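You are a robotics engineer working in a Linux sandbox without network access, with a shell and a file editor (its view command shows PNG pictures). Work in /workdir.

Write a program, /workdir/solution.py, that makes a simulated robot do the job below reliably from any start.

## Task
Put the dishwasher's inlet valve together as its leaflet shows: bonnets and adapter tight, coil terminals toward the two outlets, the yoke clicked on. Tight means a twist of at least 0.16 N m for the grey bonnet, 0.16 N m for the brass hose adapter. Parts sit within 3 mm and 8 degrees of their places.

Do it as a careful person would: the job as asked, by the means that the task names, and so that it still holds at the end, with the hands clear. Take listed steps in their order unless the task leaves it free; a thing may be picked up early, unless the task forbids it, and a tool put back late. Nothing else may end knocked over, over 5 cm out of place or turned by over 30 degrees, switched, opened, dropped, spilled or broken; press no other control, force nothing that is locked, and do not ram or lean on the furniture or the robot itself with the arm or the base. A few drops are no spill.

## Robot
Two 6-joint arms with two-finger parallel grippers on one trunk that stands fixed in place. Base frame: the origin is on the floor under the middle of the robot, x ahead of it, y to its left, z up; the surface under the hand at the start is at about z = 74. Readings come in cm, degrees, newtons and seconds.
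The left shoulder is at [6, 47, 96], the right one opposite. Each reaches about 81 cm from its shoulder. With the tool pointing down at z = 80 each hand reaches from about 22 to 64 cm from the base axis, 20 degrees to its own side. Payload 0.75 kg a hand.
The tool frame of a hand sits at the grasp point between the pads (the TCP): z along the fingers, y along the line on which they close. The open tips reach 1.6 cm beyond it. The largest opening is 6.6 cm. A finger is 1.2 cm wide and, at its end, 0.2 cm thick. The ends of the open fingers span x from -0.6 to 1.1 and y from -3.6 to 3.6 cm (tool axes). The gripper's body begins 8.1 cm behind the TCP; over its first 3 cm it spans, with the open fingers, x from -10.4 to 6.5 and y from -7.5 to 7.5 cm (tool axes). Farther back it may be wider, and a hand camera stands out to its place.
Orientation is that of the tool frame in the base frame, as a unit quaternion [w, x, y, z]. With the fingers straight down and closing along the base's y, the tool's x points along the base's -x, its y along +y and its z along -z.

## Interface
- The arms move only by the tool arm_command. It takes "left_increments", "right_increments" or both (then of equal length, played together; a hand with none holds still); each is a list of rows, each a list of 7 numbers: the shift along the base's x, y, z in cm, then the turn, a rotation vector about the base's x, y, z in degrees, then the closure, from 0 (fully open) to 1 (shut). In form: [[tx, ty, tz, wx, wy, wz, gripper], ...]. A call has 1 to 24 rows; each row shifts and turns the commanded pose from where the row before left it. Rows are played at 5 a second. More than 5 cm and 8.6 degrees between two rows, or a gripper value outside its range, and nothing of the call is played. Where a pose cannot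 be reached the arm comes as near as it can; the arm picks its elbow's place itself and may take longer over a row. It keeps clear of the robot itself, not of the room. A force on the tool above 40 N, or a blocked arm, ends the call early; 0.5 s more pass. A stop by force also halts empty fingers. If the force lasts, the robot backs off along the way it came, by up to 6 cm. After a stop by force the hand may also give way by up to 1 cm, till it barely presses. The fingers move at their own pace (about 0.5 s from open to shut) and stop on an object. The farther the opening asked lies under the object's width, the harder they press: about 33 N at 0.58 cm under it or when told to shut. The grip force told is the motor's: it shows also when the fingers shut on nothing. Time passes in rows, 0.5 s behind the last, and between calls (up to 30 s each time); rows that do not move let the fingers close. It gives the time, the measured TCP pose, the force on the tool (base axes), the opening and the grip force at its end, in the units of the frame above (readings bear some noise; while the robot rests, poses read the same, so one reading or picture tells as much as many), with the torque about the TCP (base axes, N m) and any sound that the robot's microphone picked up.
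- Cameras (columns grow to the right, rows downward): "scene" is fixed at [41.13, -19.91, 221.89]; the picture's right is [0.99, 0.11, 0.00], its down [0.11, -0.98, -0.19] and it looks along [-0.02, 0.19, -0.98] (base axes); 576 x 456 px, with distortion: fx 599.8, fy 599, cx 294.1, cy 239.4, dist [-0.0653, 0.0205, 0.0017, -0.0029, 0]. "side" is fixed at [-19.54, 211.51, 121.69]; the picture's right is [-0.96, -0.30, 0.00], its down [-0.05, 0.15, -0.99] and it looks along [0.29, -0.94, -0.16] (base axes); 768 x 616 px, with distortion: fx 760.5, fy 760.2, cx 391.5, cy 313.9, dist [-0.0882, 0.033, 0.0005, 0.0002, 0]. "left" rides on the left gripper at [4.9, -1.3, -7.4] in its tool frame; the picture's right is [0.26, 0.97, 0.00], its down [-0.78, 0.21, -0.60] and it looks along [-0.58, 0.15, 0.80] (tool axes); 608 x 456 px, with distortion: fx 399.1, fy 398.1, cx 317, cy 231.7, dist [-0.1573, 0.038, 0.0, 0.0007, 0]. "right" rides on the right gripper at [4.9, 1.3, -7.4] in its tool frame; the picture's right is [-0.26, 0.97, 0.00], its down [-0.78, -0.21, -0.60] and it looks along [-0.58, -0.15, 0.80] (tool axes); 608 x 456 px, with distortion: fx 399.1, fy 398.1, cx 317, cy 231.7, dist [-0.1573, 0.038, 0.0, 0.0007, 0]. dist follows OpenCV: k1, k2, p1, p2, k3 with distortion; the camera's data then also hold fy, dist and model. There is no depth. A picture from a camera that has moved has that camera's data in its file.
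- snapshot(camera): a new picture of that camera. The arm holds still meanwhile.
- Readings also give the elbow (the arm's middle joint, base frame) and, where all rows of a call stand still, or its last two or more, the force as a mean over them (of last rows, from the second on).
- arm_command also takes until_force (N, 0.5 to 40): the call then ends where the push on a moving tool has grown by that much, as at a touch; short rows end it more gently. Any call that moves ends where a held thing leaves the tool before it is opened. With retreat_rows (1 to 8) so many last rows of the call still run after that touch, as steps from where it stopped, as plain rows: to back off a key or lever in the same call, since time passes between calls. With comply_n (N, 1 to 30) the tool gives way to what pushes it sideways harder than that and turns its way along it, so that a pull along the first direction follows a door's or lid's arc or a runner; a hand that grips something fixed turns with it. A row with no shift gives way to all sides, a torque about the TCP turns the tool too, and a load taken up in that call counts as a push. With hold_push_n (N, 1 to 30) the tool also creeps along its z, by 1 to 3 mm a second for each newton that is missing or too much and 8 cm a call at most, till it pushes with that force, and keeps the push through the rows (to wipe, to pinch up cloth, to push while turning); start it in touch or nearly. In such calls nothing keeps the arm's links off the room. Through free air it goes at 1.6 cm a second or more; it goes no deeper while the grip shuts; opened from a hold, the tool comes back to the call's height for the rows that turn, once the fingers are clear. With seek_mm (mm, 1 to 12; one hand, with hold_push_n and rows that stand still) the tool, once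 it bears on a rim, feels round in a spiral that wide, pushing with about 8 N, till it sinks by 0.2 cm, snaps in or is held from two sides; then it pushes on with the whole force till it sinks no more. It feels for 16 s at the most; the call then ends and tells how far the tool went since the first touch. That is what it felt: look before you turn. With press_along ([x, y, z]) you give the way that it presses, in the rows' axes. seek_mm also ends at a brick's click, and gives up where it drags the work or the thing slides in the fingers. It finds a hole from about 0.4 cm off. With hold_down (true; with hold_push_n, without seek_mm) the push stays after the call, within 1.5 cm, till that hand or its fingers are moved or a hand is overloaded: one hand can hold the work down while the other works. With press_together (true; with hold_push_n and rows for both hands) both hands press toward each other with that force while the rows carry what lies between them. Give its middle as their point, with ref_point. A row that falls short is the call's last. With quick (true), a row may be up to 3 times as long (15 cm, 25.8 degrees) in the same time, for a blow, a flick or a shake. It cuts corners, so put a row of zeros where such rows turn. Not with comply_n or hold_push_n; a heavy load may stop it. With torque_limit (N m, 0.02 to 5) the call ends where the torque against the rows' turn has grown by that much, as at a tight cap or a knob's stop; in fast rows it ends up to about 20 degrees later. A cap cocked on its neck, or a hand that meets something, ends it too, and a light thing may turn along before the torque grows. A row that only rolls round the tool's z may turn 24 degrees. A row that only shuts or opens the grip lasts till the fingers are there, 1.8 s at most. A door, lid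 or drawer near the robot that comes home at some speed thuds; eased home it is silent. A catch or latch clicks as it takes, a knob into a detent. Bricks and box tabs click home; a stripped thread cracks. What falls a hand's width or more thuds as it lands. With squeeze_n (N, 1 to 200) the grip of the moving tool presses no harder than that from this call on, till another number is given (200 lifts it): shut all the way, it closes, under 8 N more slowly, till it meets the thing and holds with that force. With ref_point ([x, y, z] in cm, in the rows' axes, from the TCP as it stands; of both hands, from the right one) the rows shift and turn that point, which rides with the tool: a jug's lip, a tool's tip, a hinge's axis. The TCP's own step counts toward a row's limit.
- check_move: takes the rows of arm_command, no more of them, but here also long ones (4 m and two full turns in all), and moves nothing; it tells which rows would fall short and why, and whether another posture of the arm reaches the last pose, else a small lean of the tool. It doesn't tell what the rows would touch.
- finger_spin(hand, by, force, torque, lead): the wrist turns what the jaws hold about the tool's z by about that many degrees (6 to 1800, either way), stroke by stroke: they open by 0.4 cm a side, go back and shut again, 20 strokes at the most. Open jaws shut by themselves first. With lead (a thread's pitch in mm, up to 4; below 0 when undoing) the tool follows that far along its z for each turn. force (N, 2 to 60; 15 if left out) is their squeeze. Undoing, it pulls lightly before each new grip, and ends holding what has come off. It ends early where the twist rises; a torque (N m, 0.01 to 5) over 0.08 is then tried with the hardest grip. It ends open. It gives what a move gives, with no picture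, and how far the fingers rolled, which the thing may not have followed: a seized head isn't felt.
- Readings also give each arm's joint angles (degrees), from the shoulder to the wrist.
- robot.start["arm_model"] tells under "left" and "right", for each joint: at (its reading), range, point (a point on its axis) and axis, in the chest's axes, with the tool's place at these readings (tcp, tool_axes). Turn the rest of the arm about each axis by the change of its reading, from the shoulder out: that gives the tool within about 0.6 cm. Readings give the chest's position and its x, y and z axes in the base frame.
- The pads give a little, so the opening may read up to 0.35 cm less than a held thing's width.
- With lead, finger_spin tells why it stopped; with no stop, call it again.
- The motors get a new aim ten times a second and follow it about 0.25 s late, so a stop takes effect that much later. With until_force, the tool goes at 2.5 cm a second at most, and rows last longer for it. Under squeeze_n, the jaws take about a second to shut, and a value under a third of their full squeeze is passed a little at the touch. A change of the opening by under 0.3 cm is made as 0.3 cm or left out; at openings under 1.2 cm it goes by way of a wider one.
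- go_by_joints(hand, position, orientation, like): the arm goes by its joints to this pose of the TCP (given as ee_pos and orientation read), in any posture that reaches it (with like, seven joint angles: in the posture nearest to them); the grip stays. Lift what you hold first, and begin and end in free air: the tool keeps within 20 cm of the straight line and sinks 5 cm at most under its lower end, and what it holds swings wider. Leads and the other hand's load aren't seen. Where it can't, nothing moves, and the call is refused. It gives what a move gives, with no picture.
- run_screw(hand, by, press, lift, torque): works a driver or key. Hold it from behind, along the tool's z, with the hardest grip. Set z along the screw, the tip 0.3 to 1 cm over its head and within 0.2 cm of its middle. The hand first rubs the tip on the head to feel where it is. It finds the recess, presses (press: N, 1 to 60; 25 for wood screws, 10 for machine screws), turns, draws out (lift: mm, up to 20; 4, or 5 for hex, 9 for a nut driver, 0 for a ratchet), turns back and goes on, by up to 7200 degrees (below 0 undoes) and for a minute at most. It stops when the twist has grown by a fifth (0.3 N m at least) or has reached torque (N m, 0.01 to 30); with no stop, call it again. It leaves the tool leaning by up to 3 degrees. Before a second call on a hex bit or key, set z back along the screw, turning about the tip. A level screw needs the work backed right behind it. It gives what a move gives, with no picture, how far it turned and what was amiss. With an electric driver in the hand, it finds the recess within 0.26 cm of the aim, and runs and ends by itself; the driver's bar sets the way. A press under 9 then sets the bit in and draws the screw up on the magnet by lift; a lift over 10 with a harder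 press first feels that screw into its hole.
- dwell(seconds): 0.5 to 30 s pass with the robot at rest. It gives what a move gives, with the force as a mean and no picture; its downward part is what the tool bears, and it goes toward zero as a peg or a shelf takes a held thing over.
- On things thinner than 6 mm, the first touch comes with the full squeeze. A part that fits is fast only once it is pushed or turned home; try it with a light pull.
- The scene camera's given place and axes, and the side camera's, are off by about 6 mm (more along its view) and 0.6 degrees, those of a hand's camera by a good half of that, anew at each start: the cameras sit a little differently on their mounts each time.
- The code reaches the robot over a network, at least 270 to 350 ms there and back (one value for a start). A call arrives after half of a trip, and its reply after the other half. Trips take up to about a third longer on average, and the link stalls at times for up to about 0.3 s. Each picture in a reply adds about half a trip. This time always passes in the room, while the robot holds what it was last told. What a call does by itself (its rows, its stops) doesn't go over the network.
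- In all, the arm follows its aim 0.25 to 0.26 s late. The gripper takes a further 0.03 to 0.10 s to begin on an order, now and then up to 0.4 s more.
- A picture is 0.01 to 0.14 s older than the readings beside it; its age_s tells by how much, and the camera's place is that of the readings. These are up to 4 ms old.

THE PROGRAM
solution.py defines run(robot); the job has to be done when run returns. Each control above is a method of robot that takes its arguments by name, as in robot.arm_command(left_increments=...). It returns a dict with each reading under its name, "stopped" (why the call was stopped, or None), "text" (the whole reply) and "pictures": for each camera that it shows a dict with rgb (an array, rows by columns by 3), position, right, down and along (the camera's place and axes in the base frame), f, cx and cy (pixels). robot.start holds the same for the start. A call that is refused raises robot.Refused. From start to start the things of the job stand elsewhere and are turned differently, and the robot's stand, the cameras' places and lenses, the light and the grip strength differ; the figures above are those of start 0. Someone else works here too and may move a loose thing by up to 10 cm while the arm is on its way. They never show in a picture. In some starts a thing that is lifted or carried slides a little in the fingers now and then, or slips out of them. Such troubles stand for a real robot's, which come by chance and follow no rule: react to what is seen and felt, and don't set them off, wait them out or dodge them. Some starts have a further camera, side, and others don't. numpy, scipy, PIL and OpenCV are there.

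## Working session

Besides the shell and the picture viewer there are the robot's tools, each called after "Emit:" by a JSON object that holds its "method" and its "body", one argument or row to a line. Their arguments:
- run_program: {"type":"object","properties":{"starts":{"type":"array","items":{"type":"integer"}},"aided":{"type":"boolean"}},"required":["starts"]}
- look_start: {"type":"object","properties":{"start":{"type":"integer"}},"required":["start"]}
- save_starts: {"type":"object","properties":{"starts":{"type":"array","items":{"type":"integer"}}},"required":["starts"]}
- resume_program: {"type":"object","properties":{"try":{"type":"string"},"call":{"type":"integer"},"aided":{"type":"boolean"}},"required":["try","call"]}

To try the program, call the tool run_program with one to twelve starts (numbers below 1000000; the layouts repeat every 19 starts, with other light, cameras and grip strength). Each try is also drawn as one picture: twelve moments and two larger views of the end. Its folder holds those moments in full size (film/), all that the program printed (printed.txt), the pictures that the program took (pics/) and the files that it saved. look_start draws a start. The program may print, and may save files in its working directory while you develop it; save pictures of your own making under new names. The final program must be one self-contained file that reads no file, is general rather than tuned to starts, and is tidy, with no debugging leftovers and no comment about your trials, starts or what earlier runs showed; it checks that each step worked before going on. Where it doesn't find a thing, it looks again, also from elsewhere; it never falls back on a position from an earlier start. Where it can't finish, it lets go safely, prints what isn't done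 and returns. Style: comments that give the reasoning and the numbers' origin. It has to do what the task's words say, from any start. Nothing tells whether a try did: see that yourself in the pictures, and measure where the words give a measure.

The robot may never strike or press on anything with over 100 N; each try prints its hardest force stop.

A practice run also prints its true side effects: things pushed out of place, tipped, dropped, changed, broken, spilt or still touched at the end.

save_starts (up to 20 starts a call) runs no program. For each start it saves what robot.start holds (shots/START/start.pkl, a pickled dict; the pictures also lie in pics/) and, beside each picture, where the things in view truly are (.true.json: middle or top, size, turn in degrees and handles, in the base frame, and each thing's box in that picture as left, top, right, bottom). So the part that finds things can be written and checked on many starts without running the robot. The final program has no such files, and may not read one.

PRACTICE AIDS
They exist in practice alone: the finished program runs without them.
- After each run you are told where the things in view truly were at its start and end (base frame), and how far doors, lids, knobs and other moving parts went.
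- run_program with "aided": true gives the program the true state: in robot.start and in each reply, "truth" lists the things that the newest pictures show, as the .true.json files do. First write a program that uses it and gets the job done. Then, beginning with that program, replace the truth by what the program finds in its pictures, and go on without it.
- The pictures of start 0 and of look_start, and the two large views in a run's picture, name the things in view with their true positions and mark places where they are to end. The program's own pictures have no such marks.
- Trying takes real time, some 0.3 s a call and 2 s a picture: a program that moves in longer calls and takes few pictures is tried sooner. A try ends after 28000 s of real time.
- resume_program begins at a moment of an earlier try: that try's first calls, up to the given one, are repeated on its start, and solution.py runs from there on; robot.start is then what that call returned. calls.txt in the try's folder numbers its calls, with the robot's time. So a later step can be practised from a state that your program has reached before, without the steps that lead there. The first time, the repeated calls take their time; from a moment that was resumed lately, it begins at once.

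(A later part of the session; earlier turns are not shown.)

```bash
cd /workdir; ls; wc -l src/*.py; cat src/f_arm.py
```

```text
__pycache__
bias.py
bm.py
body.par
build.sh
cal0.py
calib.pkl
col.py
collect.py
dev.py
dev_solution.py
ed.py
exp.py
exp2.py
exp3.py
exp4.py
fb.py
ff.py
fitbody.py
fitfing.py
fitparts.py
fl.py
fp.py
fq.py
fv.py
ih.py
jest.py
kin.py
lab.py
lagan.py
layouts.py
lg.py
lt.py
mont.py
offcal.py
pics
pl.py
plungers.pkl
plungers2.pkl
pp.py
ps.py
rb.py
rec.py
red.py
rp.py
rr.py
runs
shapes_dev.py
shots
solution.py
src
start0
stats.py
strikes.py
surveys
sv.py
t.py
t2.py
t3.py
tips.py
tools.py
v
work.py
    95 src/a_geom.py
   389 src/b_vision.py
    98 src/c_belief.py
    75 src/d_kin.py
   266 src/e_parts.py
   241 src/f_arm.py
   266 src/g_bench.py
   399 src/h_find.py
   320 src/i_plan.py
   271 src/j_job.py
   197 src/k_run.py
  2617 total


SHOULDERS = {"left": (6.0, 47.0, 96.0), "right": (6.0, -47.0, 96.0)}
# The hand cameras as the robot reports them in the tool frame (shift, rotation vector).
MOUNTS = {"left": (4.87, -1.28, -7.38, -31.17, -23.98, 72.45), "right": (4.86, 1.28, -7.32, -25.69, -33.34, 100.85)}
WIDEST = 6.6
TIP = 1.69                           # the fingertips' z in the tool frame
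PAD = np.array([0.33, 0, TIP - 0.4])  # where they hold a part
# Friction keeps each moving joint PLAY degrees behind its command, and gravity adds SAG.
PLAY, SAG = np.array([0.3, 0.9, 0.35, 0.12, 0.15, 0.2]), np.array([0, 0.7, 0.5, 0, -0.2, 0])
STROKE = 3.0  # well over the 1.8 cm within which friction holds the hand at its height


class Trouble(Exception):
    """A step didn't go as planned; the job looks around and plans anew."""


class NoWay(Trouble):
    """A hand can't get to a pose; nothing has moved."""


class Touch(Trouble):
    """A hand, or what it holds, rests on something where there should be free air."""


def finger_section(side, width, depth):
    """A finger's cross-section (x0, x1, y0, y1, z) at a depth behind its tip; it tapers toward the tip."""
    return (-0.12 - 0.36 * depth, 0.86 + 0.2 * depth,
            side * (width / 2 + 0.012 + 0.1 * depth), side * (width / 2 + 0.23 + 0.425 * depth), TIP - depth)


@functools.lru_cache(maxsize=200)
def finger_shape(width):
    shape = Shape()
    for side in (-1, 1):
        near, far = finger_section(side, width, 0), finger_section(side, width, 9)
        shape.frustum(near, far)
        shape.line((0.05, near[2], TIP), (0.65, near[2], TIP), weight=4)
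        for corner, depth in (((1, 3, 4), 2.2), ((0, 2, 4), 3.5)):
            shape.line(np.take(finger_section(side, width, 0.15), corner),
                       np.take(finger_section(side, width, depth), corner))
    return shape.done()


def box_points(low, high):
    grid = np.stack(np.meshgrid(*(np.linspace(a, b, int((b - a) / 1.7) + 2) for a, b in zip(low, high))), -1)
    grid = grid.reshape(-1, 3)
    return grid[np.sum((grid == low) | (grid == high), 1) + (grid[:, 2] == high[2]) > 1]


# The finger rail, the two camera mounts and the wrist, as the other hand's camera shows them, with 4 mm to spare.
HAND_BOXES = (((-3.0, -7.9, -12.5), (3.0, 7.9, -7.7)), ((3.0, -2.9, -9.5), (6.9, 2.9, -6.7)),
              ((-10.8, -3.5, -15), (-3.0, 3.5, -9.9)), ((-3.5, -3.5, -23), (3.5, 3.5, -17)))
HAND_POINTS = np.concatenate([box_points(low, high) for low, high in HAND_BOXES])


@functools.lru_cache(maxsize=200)
def hand_points(width):
    """Points all over the hand, to keep it clear of things."""
    points = []
    for side in (-1, 1):
        for depth in (0, 0.4, 0.8, 1.3, 1.9, 2.6, 3.5, 4.6, 6, 7.5, 9):
            x0, x1, y0, y1, z = finger_section(side, width, depth)
            points += [(x, y, z) for x in np.linspace(x0, x1, 3 + (depth > 2)) for y in (y0, (y0 + y1) / 2, y1)]
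    return np.r_[points, HAND_POINTS]


class Arm:
    """Moves one arm. All poses given to it are true ones; the filter's model turns them into readings."""

    def __init__(self, robot, name, belief):
        self.robot, self.name = robot, name
        self.shoulder = np.array(SHOULDERS[name])
        self.tool = Tool(belief, self.shoulder)
        self.camera = Link(belief, self.tool, step(MOUNTS[name]), (0.4, 0.4, 0.4, 0.4, 0.4, 0.4))
        self.read(robot.start)
        self.command = None  # the commanded pose as joint angles, if it is known
        self.bias = -SAG     # command less reading, apart from the friction
        self.closure = 0.0
        self.held, self.held_width = None, 0.0
        self.sounds = ""  # what was heard during its moves

    @property
    def joints(self):
        return self.tool.joints

    @property
    def pose(self):
        return self.tool.pose

    def read(self, reply):
        w, x, y, z = reply[self.name + "_orientation"]
        tool = pose(reply[self.name + "_ee_pos"], Rotation.from_quat([x, y, z, w]).as_matrix())
        self.tool.joints = joint_angles(self.shoulder, tool)
        self.width = reply[self.name + "_gripper_width"]
        self.force = np.array(reply[self.name + "_force"])
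        self.torque = np.array(reply[self.name + "_wrist_torque"])
        self.reply = reply

    def snapshot(self):
        picture = Picture(self.robot.snapshot(camera=self.name)["pictures"][self.name])
        # The camera's place is a later reading than the last move's, and the arm creeps in between.
        self.tool.joints = joint_angles(self.shoulder, picture.given @ inv(step(MOUNTS[self.name])))
        return picture

    def play(self, rows, **options):
        """Plays rows of shifts and turns. Returns why it was stopped, or None."""
        rows = [[*map(float, row), self.closure] for row in rows]
        for first in range(0, len(rows), 24):
            self.read(self.robot.arm_command(**{self.name + "_increments": rows[first:first + 24]}, **options))
            self.sounds += "".join(line for line in self.reply["text"].splitlines() if line.startswith("heard"))
            stop = self.reply["stopped"] or ("out of reach" if "out of reach" in self.reply["text"] else None)
            if self.reply["stopped"]:
                self.command = self.joints.copy()
            if stop != self.reply["stopped"] or "hold_push_n" in options:
                self.command = None
            if self.held and self.closure == 1 and self.width < self.held_width - 0.45:
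                part, self.held = self.held, None
                part.attach(None)
                part.lost = True
                raise Trouble(f"the {part.kind.name} slipped out of the fingers")
            if stop:
                return stop
        return None

    def send(self, commands):
        """Plays commanded joint angles, one row each, through free air or into a light touch."""
        tools = [joint_frames(self.shoulder, joints)[-1] for joints in [self.command, *commands]]
        rows = []
        for a, b in zip(tools, tools[1:]):
            move = np.r_[b[:3, 3] - a[:3, 3], rotvec(b @ inv(a))]
            parts = int(max(norm(move[:3]) / 4.9, norm(move[3:]) / 8.5)) + 1
            rows += [move / parts] * parts
        self.command = commands[-1]
        if stop := self.play(rows):
            raise Trouble(f"the {self.name} arm was stopped ({stop})")

    def go_by_joints(self, joints):
        """A move that also makes the commanded pose known, which the rows only ever change."""
        tool = joint_frames(self.shoulder, joints)[-1]
        x, y, z, w = Rotation.from_matrix(tool[:3, :3]).as_quat().tolist()
        self.read(self.robot.go_by_joints(hand=self.name, position=tool[:3, 3].tolist(), orientation=[w, x, y, z]))
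        self.command = joints

    def anchor(self):
        """Commands the arm to where it stands, if a push or a row that fell short has left the command unknown."""
        if self.command is None:
            self.bias, self.command = -SAG, self.joints.copy()
            with contextlib.suppress(self.robot.Refused):
                self.go_by_joints(self.joints + self.bias)

    def follow(self, path):
        """Follows a path of joint readings, leading each joint by its friction."""
        self.anchor()
        lead, last, commands = self.command - self.joints, self.joints, []
        for joints in path:
            share = np.clip(np.abs(joints - last) / 0.1, 0, 1)
            lead = lead + share * (self.bias + PLAY * np.sign(joints - last) - lead)
            commands.append(joints + lead)
            last = joints
        moved = np.abs(path[-1] - [self.joints, *path][-min(4, len(path) + 1)]) > 0.4
        self.send(commands + commands[-1:] * 2)
        self.bias = self.bias + 0.5 * moved * (path[-1] - self.joints)

    def paced(self, corners, pace):
        """Rows along straight joint-space legs, at most `pace` cm or twice as many degrees apart, eased at the ends."""
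        dense = np.array([corners[0], *(q for a, b in zip(corners, corners[1:]) for q in np.linspace(a, b, 13)[1:])])
        tools = [joint_frames(self.shoulder, joints)[-1] for joints in dense]
        moves = [six(inv(a) @ b) for a, b in zip(tools, tools[1:])]
        length = np.cumsum([0, *(max(norm(m[:3]), norm(m[3:]) / 2) + 1e-6 for m in moves)])
        count = int(length[-1] / pace) + 1
        strides = np.r_[0.4, np.ones(count), 0.5, 0.2] if count > 2 else np.ones(count)
        marks = np.cumsum(strides) / strides.sum() * length[-1]
        return np.stack([np.interp(marks, length, column) for column in dense.T], 1)

    def slide(self, goal, pace=1.0):
        """Moves along a straight line."""
        start = self.pose
        move, spin = goal[:3, 3] - start[:3, 3], rotvec(goal @ inv(start))
        count = int(max(norm(move) / pace, norm(spin) / (5 * pace))) + 1
        tools = [pose(start[:3, 3] + s * move, rot(s * spin) @ start[:3, :3]) for s in np.arange(1, count + 1) / count]
        self.follow(np.clip(self.tool.joints_for(np.array(tools)), JOINT_LOW - 6, JOINT_HIGH + 3))

    def lift(self, height):
        self.slide(shift(z=height) @ self.pose, 0.8)

    def stroke(self, depth=0.0, change=0.0, sway=False):
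        """Rises and comes straight down again, to `depth` under the commanded pose with a `change` of its joints.

        The waist has no part in a plumb stroke, so friction holds it; `sway` shakes it loose at the top.
        """
        self.anchor()
        end = joint_frames(self.shoulder, self.command + change)[-1]
        swing_by = [-1.1, -1.1, -0.5, 0.0, 0.2, 0.2] if sway else [0.0]
        heights = [STROKE] * len(swing_by) + [*np.arange(0.2 - depth, STROKE - 0.1, 0.4)[::-1], *[-depth] * 3]
        commands = joint_angles(self.shoulder, np.array([shift(z=height) @ end for height in heights]))
        rise = np.linspace(self.command, commands[0], 4)[1:]
        commands[:len(swing_by), 0] += swing_by
        self.send([*rise, *commands])

    def sink(self, depths):
        """Goes on straight down from the commanded pose, one row to each depth."""
        end = joint_frames(self.shoulder, self.command)[-1]
        self.send(list(joint_angles(self.shoulder, np.array([shift(z=-depth) @ end for depth in depths]))))

    def bear_down(self, depth):
        """Goes on down by so much, or pushes with 1.2 N a millimetre on what it meets; then takes the push off."""
        self.sink(depth * np.array([0.4, 0.8, 1, 1, 1, 0.5, 0]))

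    def miss(self, goal):
        """How far the lower end of what the hand holds, or else the TCP, is from where a pose would have it."""
        point = self.held.local[:3, 3] if self.held else np.zeros(3)
        return apply(goal, point) - apply(self.pose, point)

    def aim(self, goal, tolerance):
        """Rehearses a stroke until it ends on a pose.

        Friction makes single nudges jump by millimetres, but the same stroke ends within 0.5 mm each time.
        """
        for attempt in range(5):
            miss, askew = self.miss(goal), norm(rotvec(goal @ inv(self.pose)))
            if attempt and norm(miss[:2]) < tolerance and abs(miss[2]) < 0.15 and askew < 1:
                return
            if norm(miss) > 2 * STROKE or askew > 15:
                raise Trouble(f"the {self.name} hand is too far off to take aim")
            # From afar the stroke first stops short; close by, part of the miss is chance and is left alone.
            target = shift(z=0.3 * (norm(miss) > 1)) @ (goal if askew > 0.7 else pose(miss) @ self.pose)
            change = (self.tool.joints_for(target) - self.joints) * (1.0 if norm(miss) > 0.25 else 0.6)
            aside = abs(np.radians(change[0])) * norm((goal[:3, 3] - self.shoulder)[:2])
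            self.stroke(change=change, sway=aside > 0.7 * tolerance)
            if self.force[2] > 14:  # in free air, friction reads as 9 N at the most
                raise Touch(f"the {self.name} hand met something as it took aim")

    def open(self, width):
        self.closure = float(np.clip(1 - width / WIDEST, 0, 1))
        self.play([np.zeros(6)])

    def shut(self, squeeze):
        self.closure = 1.0
        self.play([np.zeros(6)] * 2, squeeze_n=squeeze)
        self.held_width = self.width
```

```bash
cd /workdir; cat src/a_geom.py src/c_belief.py src/d_kin.py; cat rec.py lab.py
```

```text
import collections
import contextlib
import functools
import itertools

import cv2
import numpy as np
from scipy.spatial import ConvexHull
from scipy.spatial.transform import Rotation

# ----------------------------------------------------------------------------
# Poses are 4 x 4 matrices; lengths are in cm and angles in degrees.
# ----------------------------------------------------------------------------
X, Y, Z = np.eye(3)
inv = np.linalg.inv


def norm(v):
    return float(np.linalg.norm(v))


def unit(v):
    return np.asarray(v, float) / max(norm(v), 1e-9)


def wrap(angle, period=360.0):
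    return (angle + period / 2) % period - period / 2


def rot(vector):
    """Rotation matrix of a rotation vector."""
    return cv2.Rodrigues(np.radians(np.asarray(vector, float)))[0]


def rotvec(matrix):
    return np.degrees(Rotation.from_matrix(matrix[:3, :3]).as_rotvec())


def pose(position=(0, 0, 0), rotation=None):
    result = np.eye(4)
    result[:3, 3] = position
    if rotation is not None:
        result[:3, :3] = rotation
    return result


def shift(x=0.0, y=0.0, z=0.0):
    return pose((x, y, z))


def turn(vector):
    return pose(rotation=rot(vector))


def step(six):
    """The small motion given by a shift and a rotation vector."""
    return pose(six[:3], rot(six[3:]))


def six(motion):
    return np.r_[motion[:3, 3], rotvec(motion)]


def apply(frame, points):
    return np.asarray(points, float) @ frame[:3, :3].T + frame[:3, 3]


def angle_between(a, b):
    return float(np.degrees(np.arctan2(norm(np.cross(a, b)), np.dot(a, b))))


def swing(a, b):
    """The shortest rotation that takes direction a to direction b."""
    return rot(unit(np.cross(a, b)) * angle_between(a, b))


def heading(v):
    return float(np.degrees(np.arctan2(v[1], v[0])))


def toward(angle):
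    return np.array([np.cos(np.radians(angle)), np.sin(np.radians(angle)), 0.0])


def cheapest(costs, limit=None):
    """Indices of the finite costs, cheapest first."""
    order = np.argsort(costs, axis=None)[:limit]
    return [np.unravel_index(i, costs.shape) for i in order[np.isfinite(costs.flat[order])]]


def adjoint(frame):
    """The matrix that carries a small motion from a frame's own axes to its parent's."""
    result = np.kron(np.eye(2), frame[:3, :3])
    result[:3, 3:] = np.radians(np.cross(frame[:3, 3], frame[:3, :3].T).T)
    return result


# ----------------------------------------------------------------------------
# One Kalman filter holds the errors of both arms and the poses of all things.
# Each picture thus calibrates the arm while it places the things in view.
# ----------------------------------------------------------------------------
class Belief:
    def __init__(self):
        self.links = []
        self.cov = np.zeros((0, 0))

    def add(self, link, sigma):
        """Makes room for a link's six unknowns and returns their place in the state."""
        self.links.append(link)
        self.cov = np.pad(self.cov, (0, 6))
        self.cov[-6:, -6:] = np.diag(np.square(sigma))
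        return slice(len(self.cov) - 6, len(self.cov))

    def relation(self, link, reference):
        """A link's pose in the reference's frame (None: the base frame), and its slopes by the state."""
        place, slopes = link.chain()
        if reference is not None:
            origin, origin_slopes = reference.chain()
            place = inv(origin) @ place
            slopes = slopes - adjoint(inv(place)) @ origin_slopes
        return place, slopes

    def spread(self, link, reference):
        slopes = self.relation(link, reference)[1]
        return slopes @ self.cov @ slopes.T

    def surprise(self, link, reference, measured, information):
        """By how many standard deviations a measured pose differs from the expected one."""
        place, slopes = self.relation(link, reference)
        error = six(inv(place) @ measured)
        weight = np.linalg.solve(np.eye(6) + information @ slopes @ self.cov @ slopes.T, information)
        return float(np.sqrt(abs(error @ weight @ error)))

    def update(self, link, reference, measured, information):
        place, slopes = self.relation(link, reference)
        cross = self.cov @ slopes.T
        gain = cross @ np.linalg.solve(np.eye(6) + information @ slopes @ cross, information)
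        change = gain @ six(inv(place) @ measured)
        self.cov -= gain @ cross.T
        self.cov = (self.cov + self.cov.T) / 2
        for each in self.links:
            each.correct(change[each.index])


class Link:
    """An uncertain pose, fixed to a parent link or (None) to the base frame."""

    def __init__(self, belief, parent, local, sigma):
        self.belief, self.parent, self.local = belief, parent, local
        self.index = belief.add(self, sigma)

    def correct(self, change):
        self.local = self.local @ step(change)

    def parent_chain(self):
        return self.parent.chain() if self.parent else (np.eye(4), np.zeros((6, len(self.belief.cov))))

    def chain(self):
        """The pose in the base frame, and how it moves in its own axes with each number of the state."""
        origin, slopes = self.parent_chain()
        slopes = adjoint(inv(self.local)) @ slopes
        slopes[:, self.index] += np.eye(6)
        return origin @ self.local, slopes

    @property
    def pose(self):
        return self.parent.pose @ self.local if self.parent else self.local

    def attach(self, parent):
        """Hands the link over to another parent without moving it."""
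        self.local, slopes = self.belief.relation(self, parent)
        self.parent = parent
        cov = self.belief.cov
        cov[self.index] = slopes @ cov
        cov[:, self.index] = cov @ slopes.T

    @property
    def pivot(self):
        """The point in the parent's frame about which the link is apt to turn."""
        return self.local[:3, 3]

    def in_own_axes(self, sigma, pivot=None):
        """The covariance of errors that are given along the parent's axes, about a pivot."""
        axes = adjoint(inv(self.local) @ pose(self.pivot if pivot is None else pivot))
        return axes @ np.diag(np.square(sigma)) @ axes.T

    def loosen(self, sigma, pivot=None):
        self.belief.cov[self.index, self.index] += self.in_own_axes(sigma, pivot)

    def reset(self, parent, local, sigma):
        self.parent, self.local = parent, local
        self.belief.cov[self.index] = self.belief.cov[:, self.index] = 0
        self.loosen(sigma)


# ----------------------------------------------------------------------------
# The arms. Lengths and ranges are those of the robot's arm_model; joints are
# waist, shoulder, elbow, forearm roll, wrist pitch and hand roll.
# ----------------------------------------------------------------------------
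UPPER_ARM, FOREARM, HAND = np.array([5.955, 0.0, 30.0]), 30.0, 19.97
JOINT_AXES = (Z, Y, Y, Z, Y, Z)
JOINT_LINKS = (shift(), pose(UPPER_ARM), shift(z=FOREARM), shift(), shift(), shift(z=HAND))
# Inside the stops; the elbow and the wrist pitch also stay clear of straight, where Cartesian rows get stuck.
JOINT_LOW = np.array([-170, -95, 26, -165, 12, -168])
JOINT_HIGH = np.array([170, 68, 165, 165, 123, 168])


def joint_frames(shoulder, joints):
    """The frame behind each joint and, last, the tool's."""
    frames, frame = [], pose(shoulder)
    for angle, axis, link in zip(joints, JOINT_AXES, JOINT_LINKS):
        frames.append(frame @ turn(angle * axis))
        frame = frames[-1] @ link
    return frames + [frame]


def joint_angles(shoulder, tools):
    """Inverse kinematics (elbow up) of one tool pose or a stack; out of reach, the elbow comes out straight."""
    wrist = tools[..., :3, 3] - HAND * tools[..., :3, 2] - shoulder
    reach, upper = np.linalg.norm(wrist, axis=-1), norm(UPPER_ARM)
    waist = np.arctan2(wrist[..., 1], wrist[..., 0])
    chord = np.arccos(wrist[..., 2] / reach)
    at_shoulder, at_wrist = (np.arccos(np.clip((a * a + reach ** 2 - b * b) / (2 * a * reach), -1, 1))
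                             for a, b in ((upper, FOREARM), (FOREARM, upper)))
    lift, slope = chord - at_shoulder - np.arctan2(UPPER_ARM[0], UPPER_ARM[2]), chord + at_wrist
    side = np.stack([-np.sin(waist), np.cos(waist), 0 * waist], -1)
    along = np.stack([np.cos(waist) * np.sin(slope), np.sin(waist) * np.sin(slope), np.cos(slope)], -1)
    m = np.stack([np.cross(side, along), side, along], -2) @ tools[..., :3, :3]
    return np.degrees(np.stack([waist, lift, slope - lift, np.arctan2(m[..., 1, 2], m[..., 0, 2]),
                                np.arccos(m[..., 2, 2].clip(-1, 1)), np.arctan2(m[..., 2, 1], -m[..., 2, 0])], -1))


def joint_room(joints):
    """Degrees left to the nearest limit."""
    return np.minimum(joints - JOINT_LOW, JOINT_HIGH - joints).min(-1)


class Tool:
    """Where the fingers truly are: the read joint angles plus unknown offsets, on a base that is a little off."""

    def __init__(self, belief, shoulder):
        self.base = Link(belief, None, pose(shoulder), (0.8, 0.8, 0.8, 0.5, 0.5, 0.5))
        # The fingertips lie 2 to 6 degrees off the readings, and most of that arises in the wrist.
        self.index = belief.add(self, (0.7, 0.7, 0.7, 4, 4, 4))
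        self.offsets = np.zeros(6)
        self.joints = np.zeros(6)

    def correct(self, change):
        self.offsets += change

    def frames(self, joints):
        return [self.base.local @ frame for frame in joint_frames((0, 0, 0), joints + self.offsets)]

    def joints_for(self, tools):
        """The joint readings at which the tool truly has the given pose (or stack of poses)."""
        return joint_angles(0, inv(self.base.local) @ tools) - self.offsets

    @property
    def pose(self):
        return self.frames(self.joints)[-1]

    def chain(self):
        base, slopes = self.base.chain()
        *frames, tool = self.frames(self.joints)
        back = inv(tool)
        slopes = adjoint(back @ base) @ slopes
        slopes[:, self.index] = np.stack([adjoint(back @ f)[:, 3:] @ a for f, a in zip(frames, JOINT_AXES)], 1)
        return tool, slopes
"""reads a traced run's rec.pkl"""
from lab import *
import glob
def load(run):
    out=[]
    with open(f'/workdir/runs/{run}/rec.pkl','rb') as f:
        try:
            while True: out.append(pickle.load(f))
        except EOFError: pass
    return out
def replies(run): return {x[1]:x for x in load(run) if x[0]=='reply'}
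def state(run,n):
    s=[x for x in load(run) if x[0]=='state' and x[1]<=n][-1]; return s[1],pickle.loads(s[2])
import rp
def shot_of(bench,f):
    d=rp.data(f); name='left' if 'left' in f.split('/')[-1] else 'right'; arm=bench.arms[name]; s=Shot.__new__(Shot); s.arm=arm; s.picture=Picture(d)
    s.joints=joint_angles(arm.shoulder,s.picture.given@inv(step(MOUNTS[name]))); s.width=6.6; return s
def survey_of(run):
    """the first job state and the survey's pictures up to the calibration"""
    L=load(run); job=pickle.loads(next(x for x in L if x[0]=='state')[2])
    n=int(next(l for l in open(f'/workdir/runs/{run}/log.txt') if 'calibrated' in l).split('[')[1].split(']')[0])
    F=rp.files(run); return job,[shot_of(job.bench,F[c]) for c in F if c<=n]
"""dev harness: recording robot wrapper and tracing (truth is only logged)"""
import pickle,sys,time,traceback,builtins
from work import *
import work
np.set_printoptions(precision=2,suppress=True,linewidth=190)
from shapes_dev import place_of
G=dict(R=None,bench=None)
class Rec:
    def __init__(s,robot): s.r=robot; s.start=robot.start; s.truth=robot.start.get('truth'); s.Refused=robot.Refused; s.n=0; s.t=0; s.pics=0; G['R']=s
    def __getattr__(s,name):
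        if name.startswith('_'): raise AttributeError(name)
        def f(**k):
            try: r=getattr(s.r,name)(**k)
            except s.Refused as e:
                log('   refused',name,str(e)[:200]); record(('refused',s.n,name,k,str(e))); raise
            s.n+=1; s.t=r.get('t',s.t)
            record(('reply',s.n,name,k,{**r,'pictures':{c:{a:b for a,b in p.items() if a!='rgb'} for c,p in r.get('pictures',{}).items()}}))
            if r.get('truth'): s.truth=r['truth']
            extra=[l for l in r['text'].split('\n') if l and not l.startswith(('left_','right_','chest','t:','stop')) and 'joints allow' not in l]
            if name=='snapshot': s.pics+=1
            elif r.get('stopped') or extra: log(f'   <{s.n}>',(r.get('stopped') or '')[:110],*extra)
            return r
        return f
    def __getstate__(s): return dict(n=s.n,truth=s.truth,t=s.t,pics=s.pics)
    def __setstate__(s,d): s.__dict__.update(d)
def record(x):
    with open('rec.pkl','ab') as f: pickle.dump(x,f)
def log(*a,**k):
    with open('log.txt','a') as f: builtins.print(*a,file=f,**k)
KINDS={'inlet valve body':BODY,'green flow restrictor':RESTRICTOR,'yellow strainer':STRAINER,'brass hose adapter':ADAPTER,'red diaphragm':DIAPHRAGM,'steel plunger':PLUNGER,'grey bonnet':BONNET,'blue coil':BLUE_COIL,'orange coil':ORANGE_COIL,'black yoke':YOKE,'plunger block':BLOCK}
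def kind_named(n): return next(k for k in vars(work).values() if isinstance(k,Kind) and k.name==n)
Kind.__reduce__=lambda k:(kind_named,(k.name,))
def truth(t):
    L=[x for x in G['R'].truth or [] if KINDS.get(x['name']) is t.kind]
    return min(L,key=lambda x:norm(x['centre']-t.middle)) if L else None
def err(t):
    x=truth(t)
    if not x: return ''
    e=(apply(t.pose,inv(place_of(x))[:3,:3]@(x['centre']-place_of(x)[:3,3]))-x['centre'])*10
    return f"err{e.round(1)} tilt {angle_between(t.pose[:3,2],Z):.0f}/{x['tilt']}"
def rel(t):
    x=truth(t); y=truth(G['bench'].body)
    return x and y and f"true {apply(inv(place_of(y)),x['centre'])} t{x['tilt']} y{wrap(x['yaw']-y['yaw']):.0f} body{y['centre'][:2]} {y['yaw']}"
def N(): return f"[{G['R'].n}]"
def wrapm(cls,name,after=None,before=None):
    f=getattr(cls,name)
    def g(s,*a,**k):
        if before: before(s,*a,**k)
        r=f(s,*a,**k)
        if after: after(s,r,*a,**k)
        return r
    setattr(cls,name,g)
def trace():
    def m(s,r,shot,t,slack): s.lastm=getattr(s,'lastm',[])+[f's{r.support:.2f}v{r.in_view:.2f}']
    wrapm(Bench,'measure',m); wrapm(Bench,'__init__',lambda s,*a:G.update(bench=s))
    f=Bench.check
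    def check(s,shot,t):
        p0=t.middle; s.lastm=[]; r=f(s,shot,t)
        log(f'  {N()} {t.kind.name}',r,*s.lastm,'d',((t.middle-p0)*10).round(1),err(t))
        if r is False or (len(s.lastm)>1 and r and norm(t.middle-p0)>.3): keep(shot,t,'miss' if r is False else 'jump')
        return r
    Bench.check=check
    wrapm(Arm,'aim',lambda s,r,T,tol:log(f'  {N()} aimed',(-s.miss(T)*10).round(1)))
    wrapm(Hands,'descend',lambda s,r,arm,goal,gate,*a,**k:log(f'  {N()} down {gate:.1f}',(-arm.miss(goal())*10).round(1),'F',arm.force,rel(arm.held) if arm.held else ''))
    wrapm(Arm,'bear_down',None,lambda s,d:log(f'  {N()} bear {d:.2f} F',s.force))
    wrapm(Hands,'grip',lambda s,r,arm,t,g,w,sq:log(f' {N()} gripped {t.kind.name} {arm.name} tilt {angle_between(arm.pose[:3,2],-Z):.0f} pitch {angle_between(g[:3,2],-Z):.0f} w {arm.width}/{w} at',arm.pose[:3,3],'q',arm.joints.round()),
          lambda s,arm,t,g,w,sq:log(f' {N()} to grip {t.kind.name} {arm.name} at',t.middle,f'tilt {angle_between((t.pose@g)[:3,2],-Z):.0f} pitch {angle_between(g[:3,2],-Z):.0f}'))
    f2=Arm.play
    def play(s,rows,**k):
        q=s.joints[5]; r=f2(s,rows,**k)
        if 'hold_push_n' in k or 'until_force' in k: log(f'  {N()} roll {s.joints[5]-q:.0f} {"STOP" if r else ""} z {s.pose[2,3]:.2f} F',s.force,'T %.2f'%(s.torque@-s.pose[:3,2]),'w',s.width,[(x['centre'],x['yaw']) for x in s.robot.truth or [] if 'body' in x['name'] or norm(x['centre']-s.pose[:3,3])<2.8 and ('bonnet' in x['name'] or 'adapter' in x['name'] or 'yoke' in x['name'])])
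        return r
    Arm.play=play
    wrapm(Hands,'set_down',lambda s,r,arm:log(f' {N()} set down',arm.pose[:3,3]),lambda s,arm:log(f' {N()} to set down'))
    wrapm(Hands,'insert',lambda s,r,arm,seat,spin:log(f' {N()} inserted',(inv(s.body.pose)@arm.held.pose)[:3,3],rel(arm.held)),lambda s,arm,seat,spin:log(f' {N()} to insert'))
    wrapm(Hands,'slide_body',lambda s,r,arm,h,g,w,pl:log(f' {N()} slid body',s.body.pose[:3,3],'wanted',pl[:3,3],'yaw off %.0f'%rotvec(s.body.pose@inv(pl))[2]))
    wrapm(Job,'finish',lambda s,r,seat:log(f'== {N()} t={G["R"].t:.0f} done {seat.kind.name}',seat.part.local[:3,3],rel(seat.part)))
    wrapm(Job,'relocate',lambda s,r,t,seat:log(f' {N()} relocated {t.kind.name} lost={t.lost}',t.middle,err(t)),lambda s,t,seat:log(f' {N()} to relocate {t.kind.name}',t.middle))
    wrapm(Finder,'find',lambda s,r,t,shots,*a:(r or len(shots)>1) and log(f' {N()} find {t.kind.name}',r,t.middle,err(t)))
    wrapm(Finder,'calibrate',lambda s,r,b:log(f' {N()} calibrated',b.middle,err(b),*(a.tool.offsets.round(1) for a in s.bench.arms.values())))
    wrapm(Finder,'search_valve',lambda s,r,t,seat:log(f' {N()} VALVE search {t.kind.name}',r,G.get('rating'),apply(t.local,t.kind.middle) if r else '',err(t) if r else '',rel(t)),lambda s,t,seat:record(('valve',G['R'].n,pickle.dumps((s,t,seat)))))
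    f3=work.likeliest
    def lk(g,S):
        r=f3(g,S); G['rating']=round(float(r[0]),2); return r
    work.likeliest=lk
    wrapm(Job,'advance',None,lambda s,seat:record(('state',G['R'].n,pickle.dumps(s))))
    wrapm(Arm,'shut',lambda s,r,sq:log(f'  {N()} shut',s.width))
    def pr(*a):
        log('!!',N(),*a); builtins.print(N(),*a)
    work.print=pr
def keep(shot,t,tag):
    """saves a picture with the believed outline"""
    im=shot.picture.rgb[:,:,::-1].copy(); b=G['bench']
    _,_,uv,_,_=shot.picture.outline(t.shape,inv(shot.camera)@t.pose,shot.in_front(b.solids(t)))
    for u in uv: cv2.circle(im,tuple(np.round(u).astype(int).tolist()),1,(255,0,255),-1)
    cv2.imwrite(f'{tag}_{G["R"].n}_{t.kind.name.replace(" ","_")}.png',im)
def inject(robot,count):
    """lets parts slip over the valve"""
    rng=np.random.default_rng(int(abs(robot.start['left_ee_pos'][0]*1e4+robot.start['right_ee_pos'][1]*100)))
    w=np.array([1,1,2,.7,.7,.7,.7,2,2,2,2,2.5]); chosen=set(rng.choice(12,count,False,w/w.sum()).tolist()); A={}
    steps=leaflet_steps()
    def before(s,arm,seat,spin):
        k=next(i for i,x in enumerate(steps) if x.kind is seat.kind and x.at==seat.at)
        A.clear()
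        if k in chosen: chosen.discard(k); A.update(left=1 if rng.random()<.6 else int(rng.integers(2,4)),at=apply(s.body.pose,(*seat.at,0)))
    wrapm(Hands,'insert',lambda *a:A.clear(),before)
    f=Arm.send
    def send(s,commands):
        if A and s.held:
            A['left']-=1
            if A['left']==0:
                d=np.array([norm((apply(s.tool.frames(q)[-1]@s.held.local,s.held.kind.middle)-A['at'])[:2]) for q in commands]); A.clear()
                near=np.flatnonzero(d<7); near=near[:max(1,len(near)-2)]; k=int(rng.choice(near)) if len(near) else len(d)-1
                f(s,list(commands[:k+1]))
                for c in (max(0,1-(s.width+.5)/6.6),)*2+(1,): s.robot.arm_command(**{s.name+'_increments':[[0]*6+[float(c)]]})
                log('!!',N(),'INJECTED',s.held.kind.name,'d %.1f'%d[k],'height %.1f'%(s.held.middle[2]-74))
                s.play([np.zeros(6)]); return f(s,list(commands[k:]))
        return f(s,commands)
    Arm.send=send
def faulty(robot): inject(robot,4); main(robot)
def main(robot):
    cv2.setNumThreads(1); trace(); R=Rec(robot); record(('start',0,{k:v for k,v in robot.start.items() if k!='pictures'})); t0=time.process_time()
    try: work.run(R)
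    except Exception: log(traceback.format_exc()); builtins.print(traceback.format_exc()[-900:])
    builtins.print('calls',R.n,'pics',R.pics,'t',R.t,'cpu %.0f'%(time.process_time()-t0),'MB',__import__('resource').getrusage(0).ru_maxrss//1024)
def cont(robot,run,n):
    """goes on from a recorded state"""
    import rec
    cv2.setNumThreads(1); trace(); k,job=rec.state(run,n); assert k==n; R=Rec(robot); R.n=n; b=job.bench; G['bench']=b
    for a in b.arms.values(): a.robot=R
    for t in b.things: t.known=True
    try:
        while job.undone and job.planner.setbacks<PATIENCE and R.n<n+G.get('limit',150):
            if not attempt(R,lambda:job.advance(job.undone[0])): job.planner.setbacks+=1; attempt(R,job.recover)
    except Exception: log(traceback.format_exc()); builtins.print(traceback.format_exc()[-900:])
```

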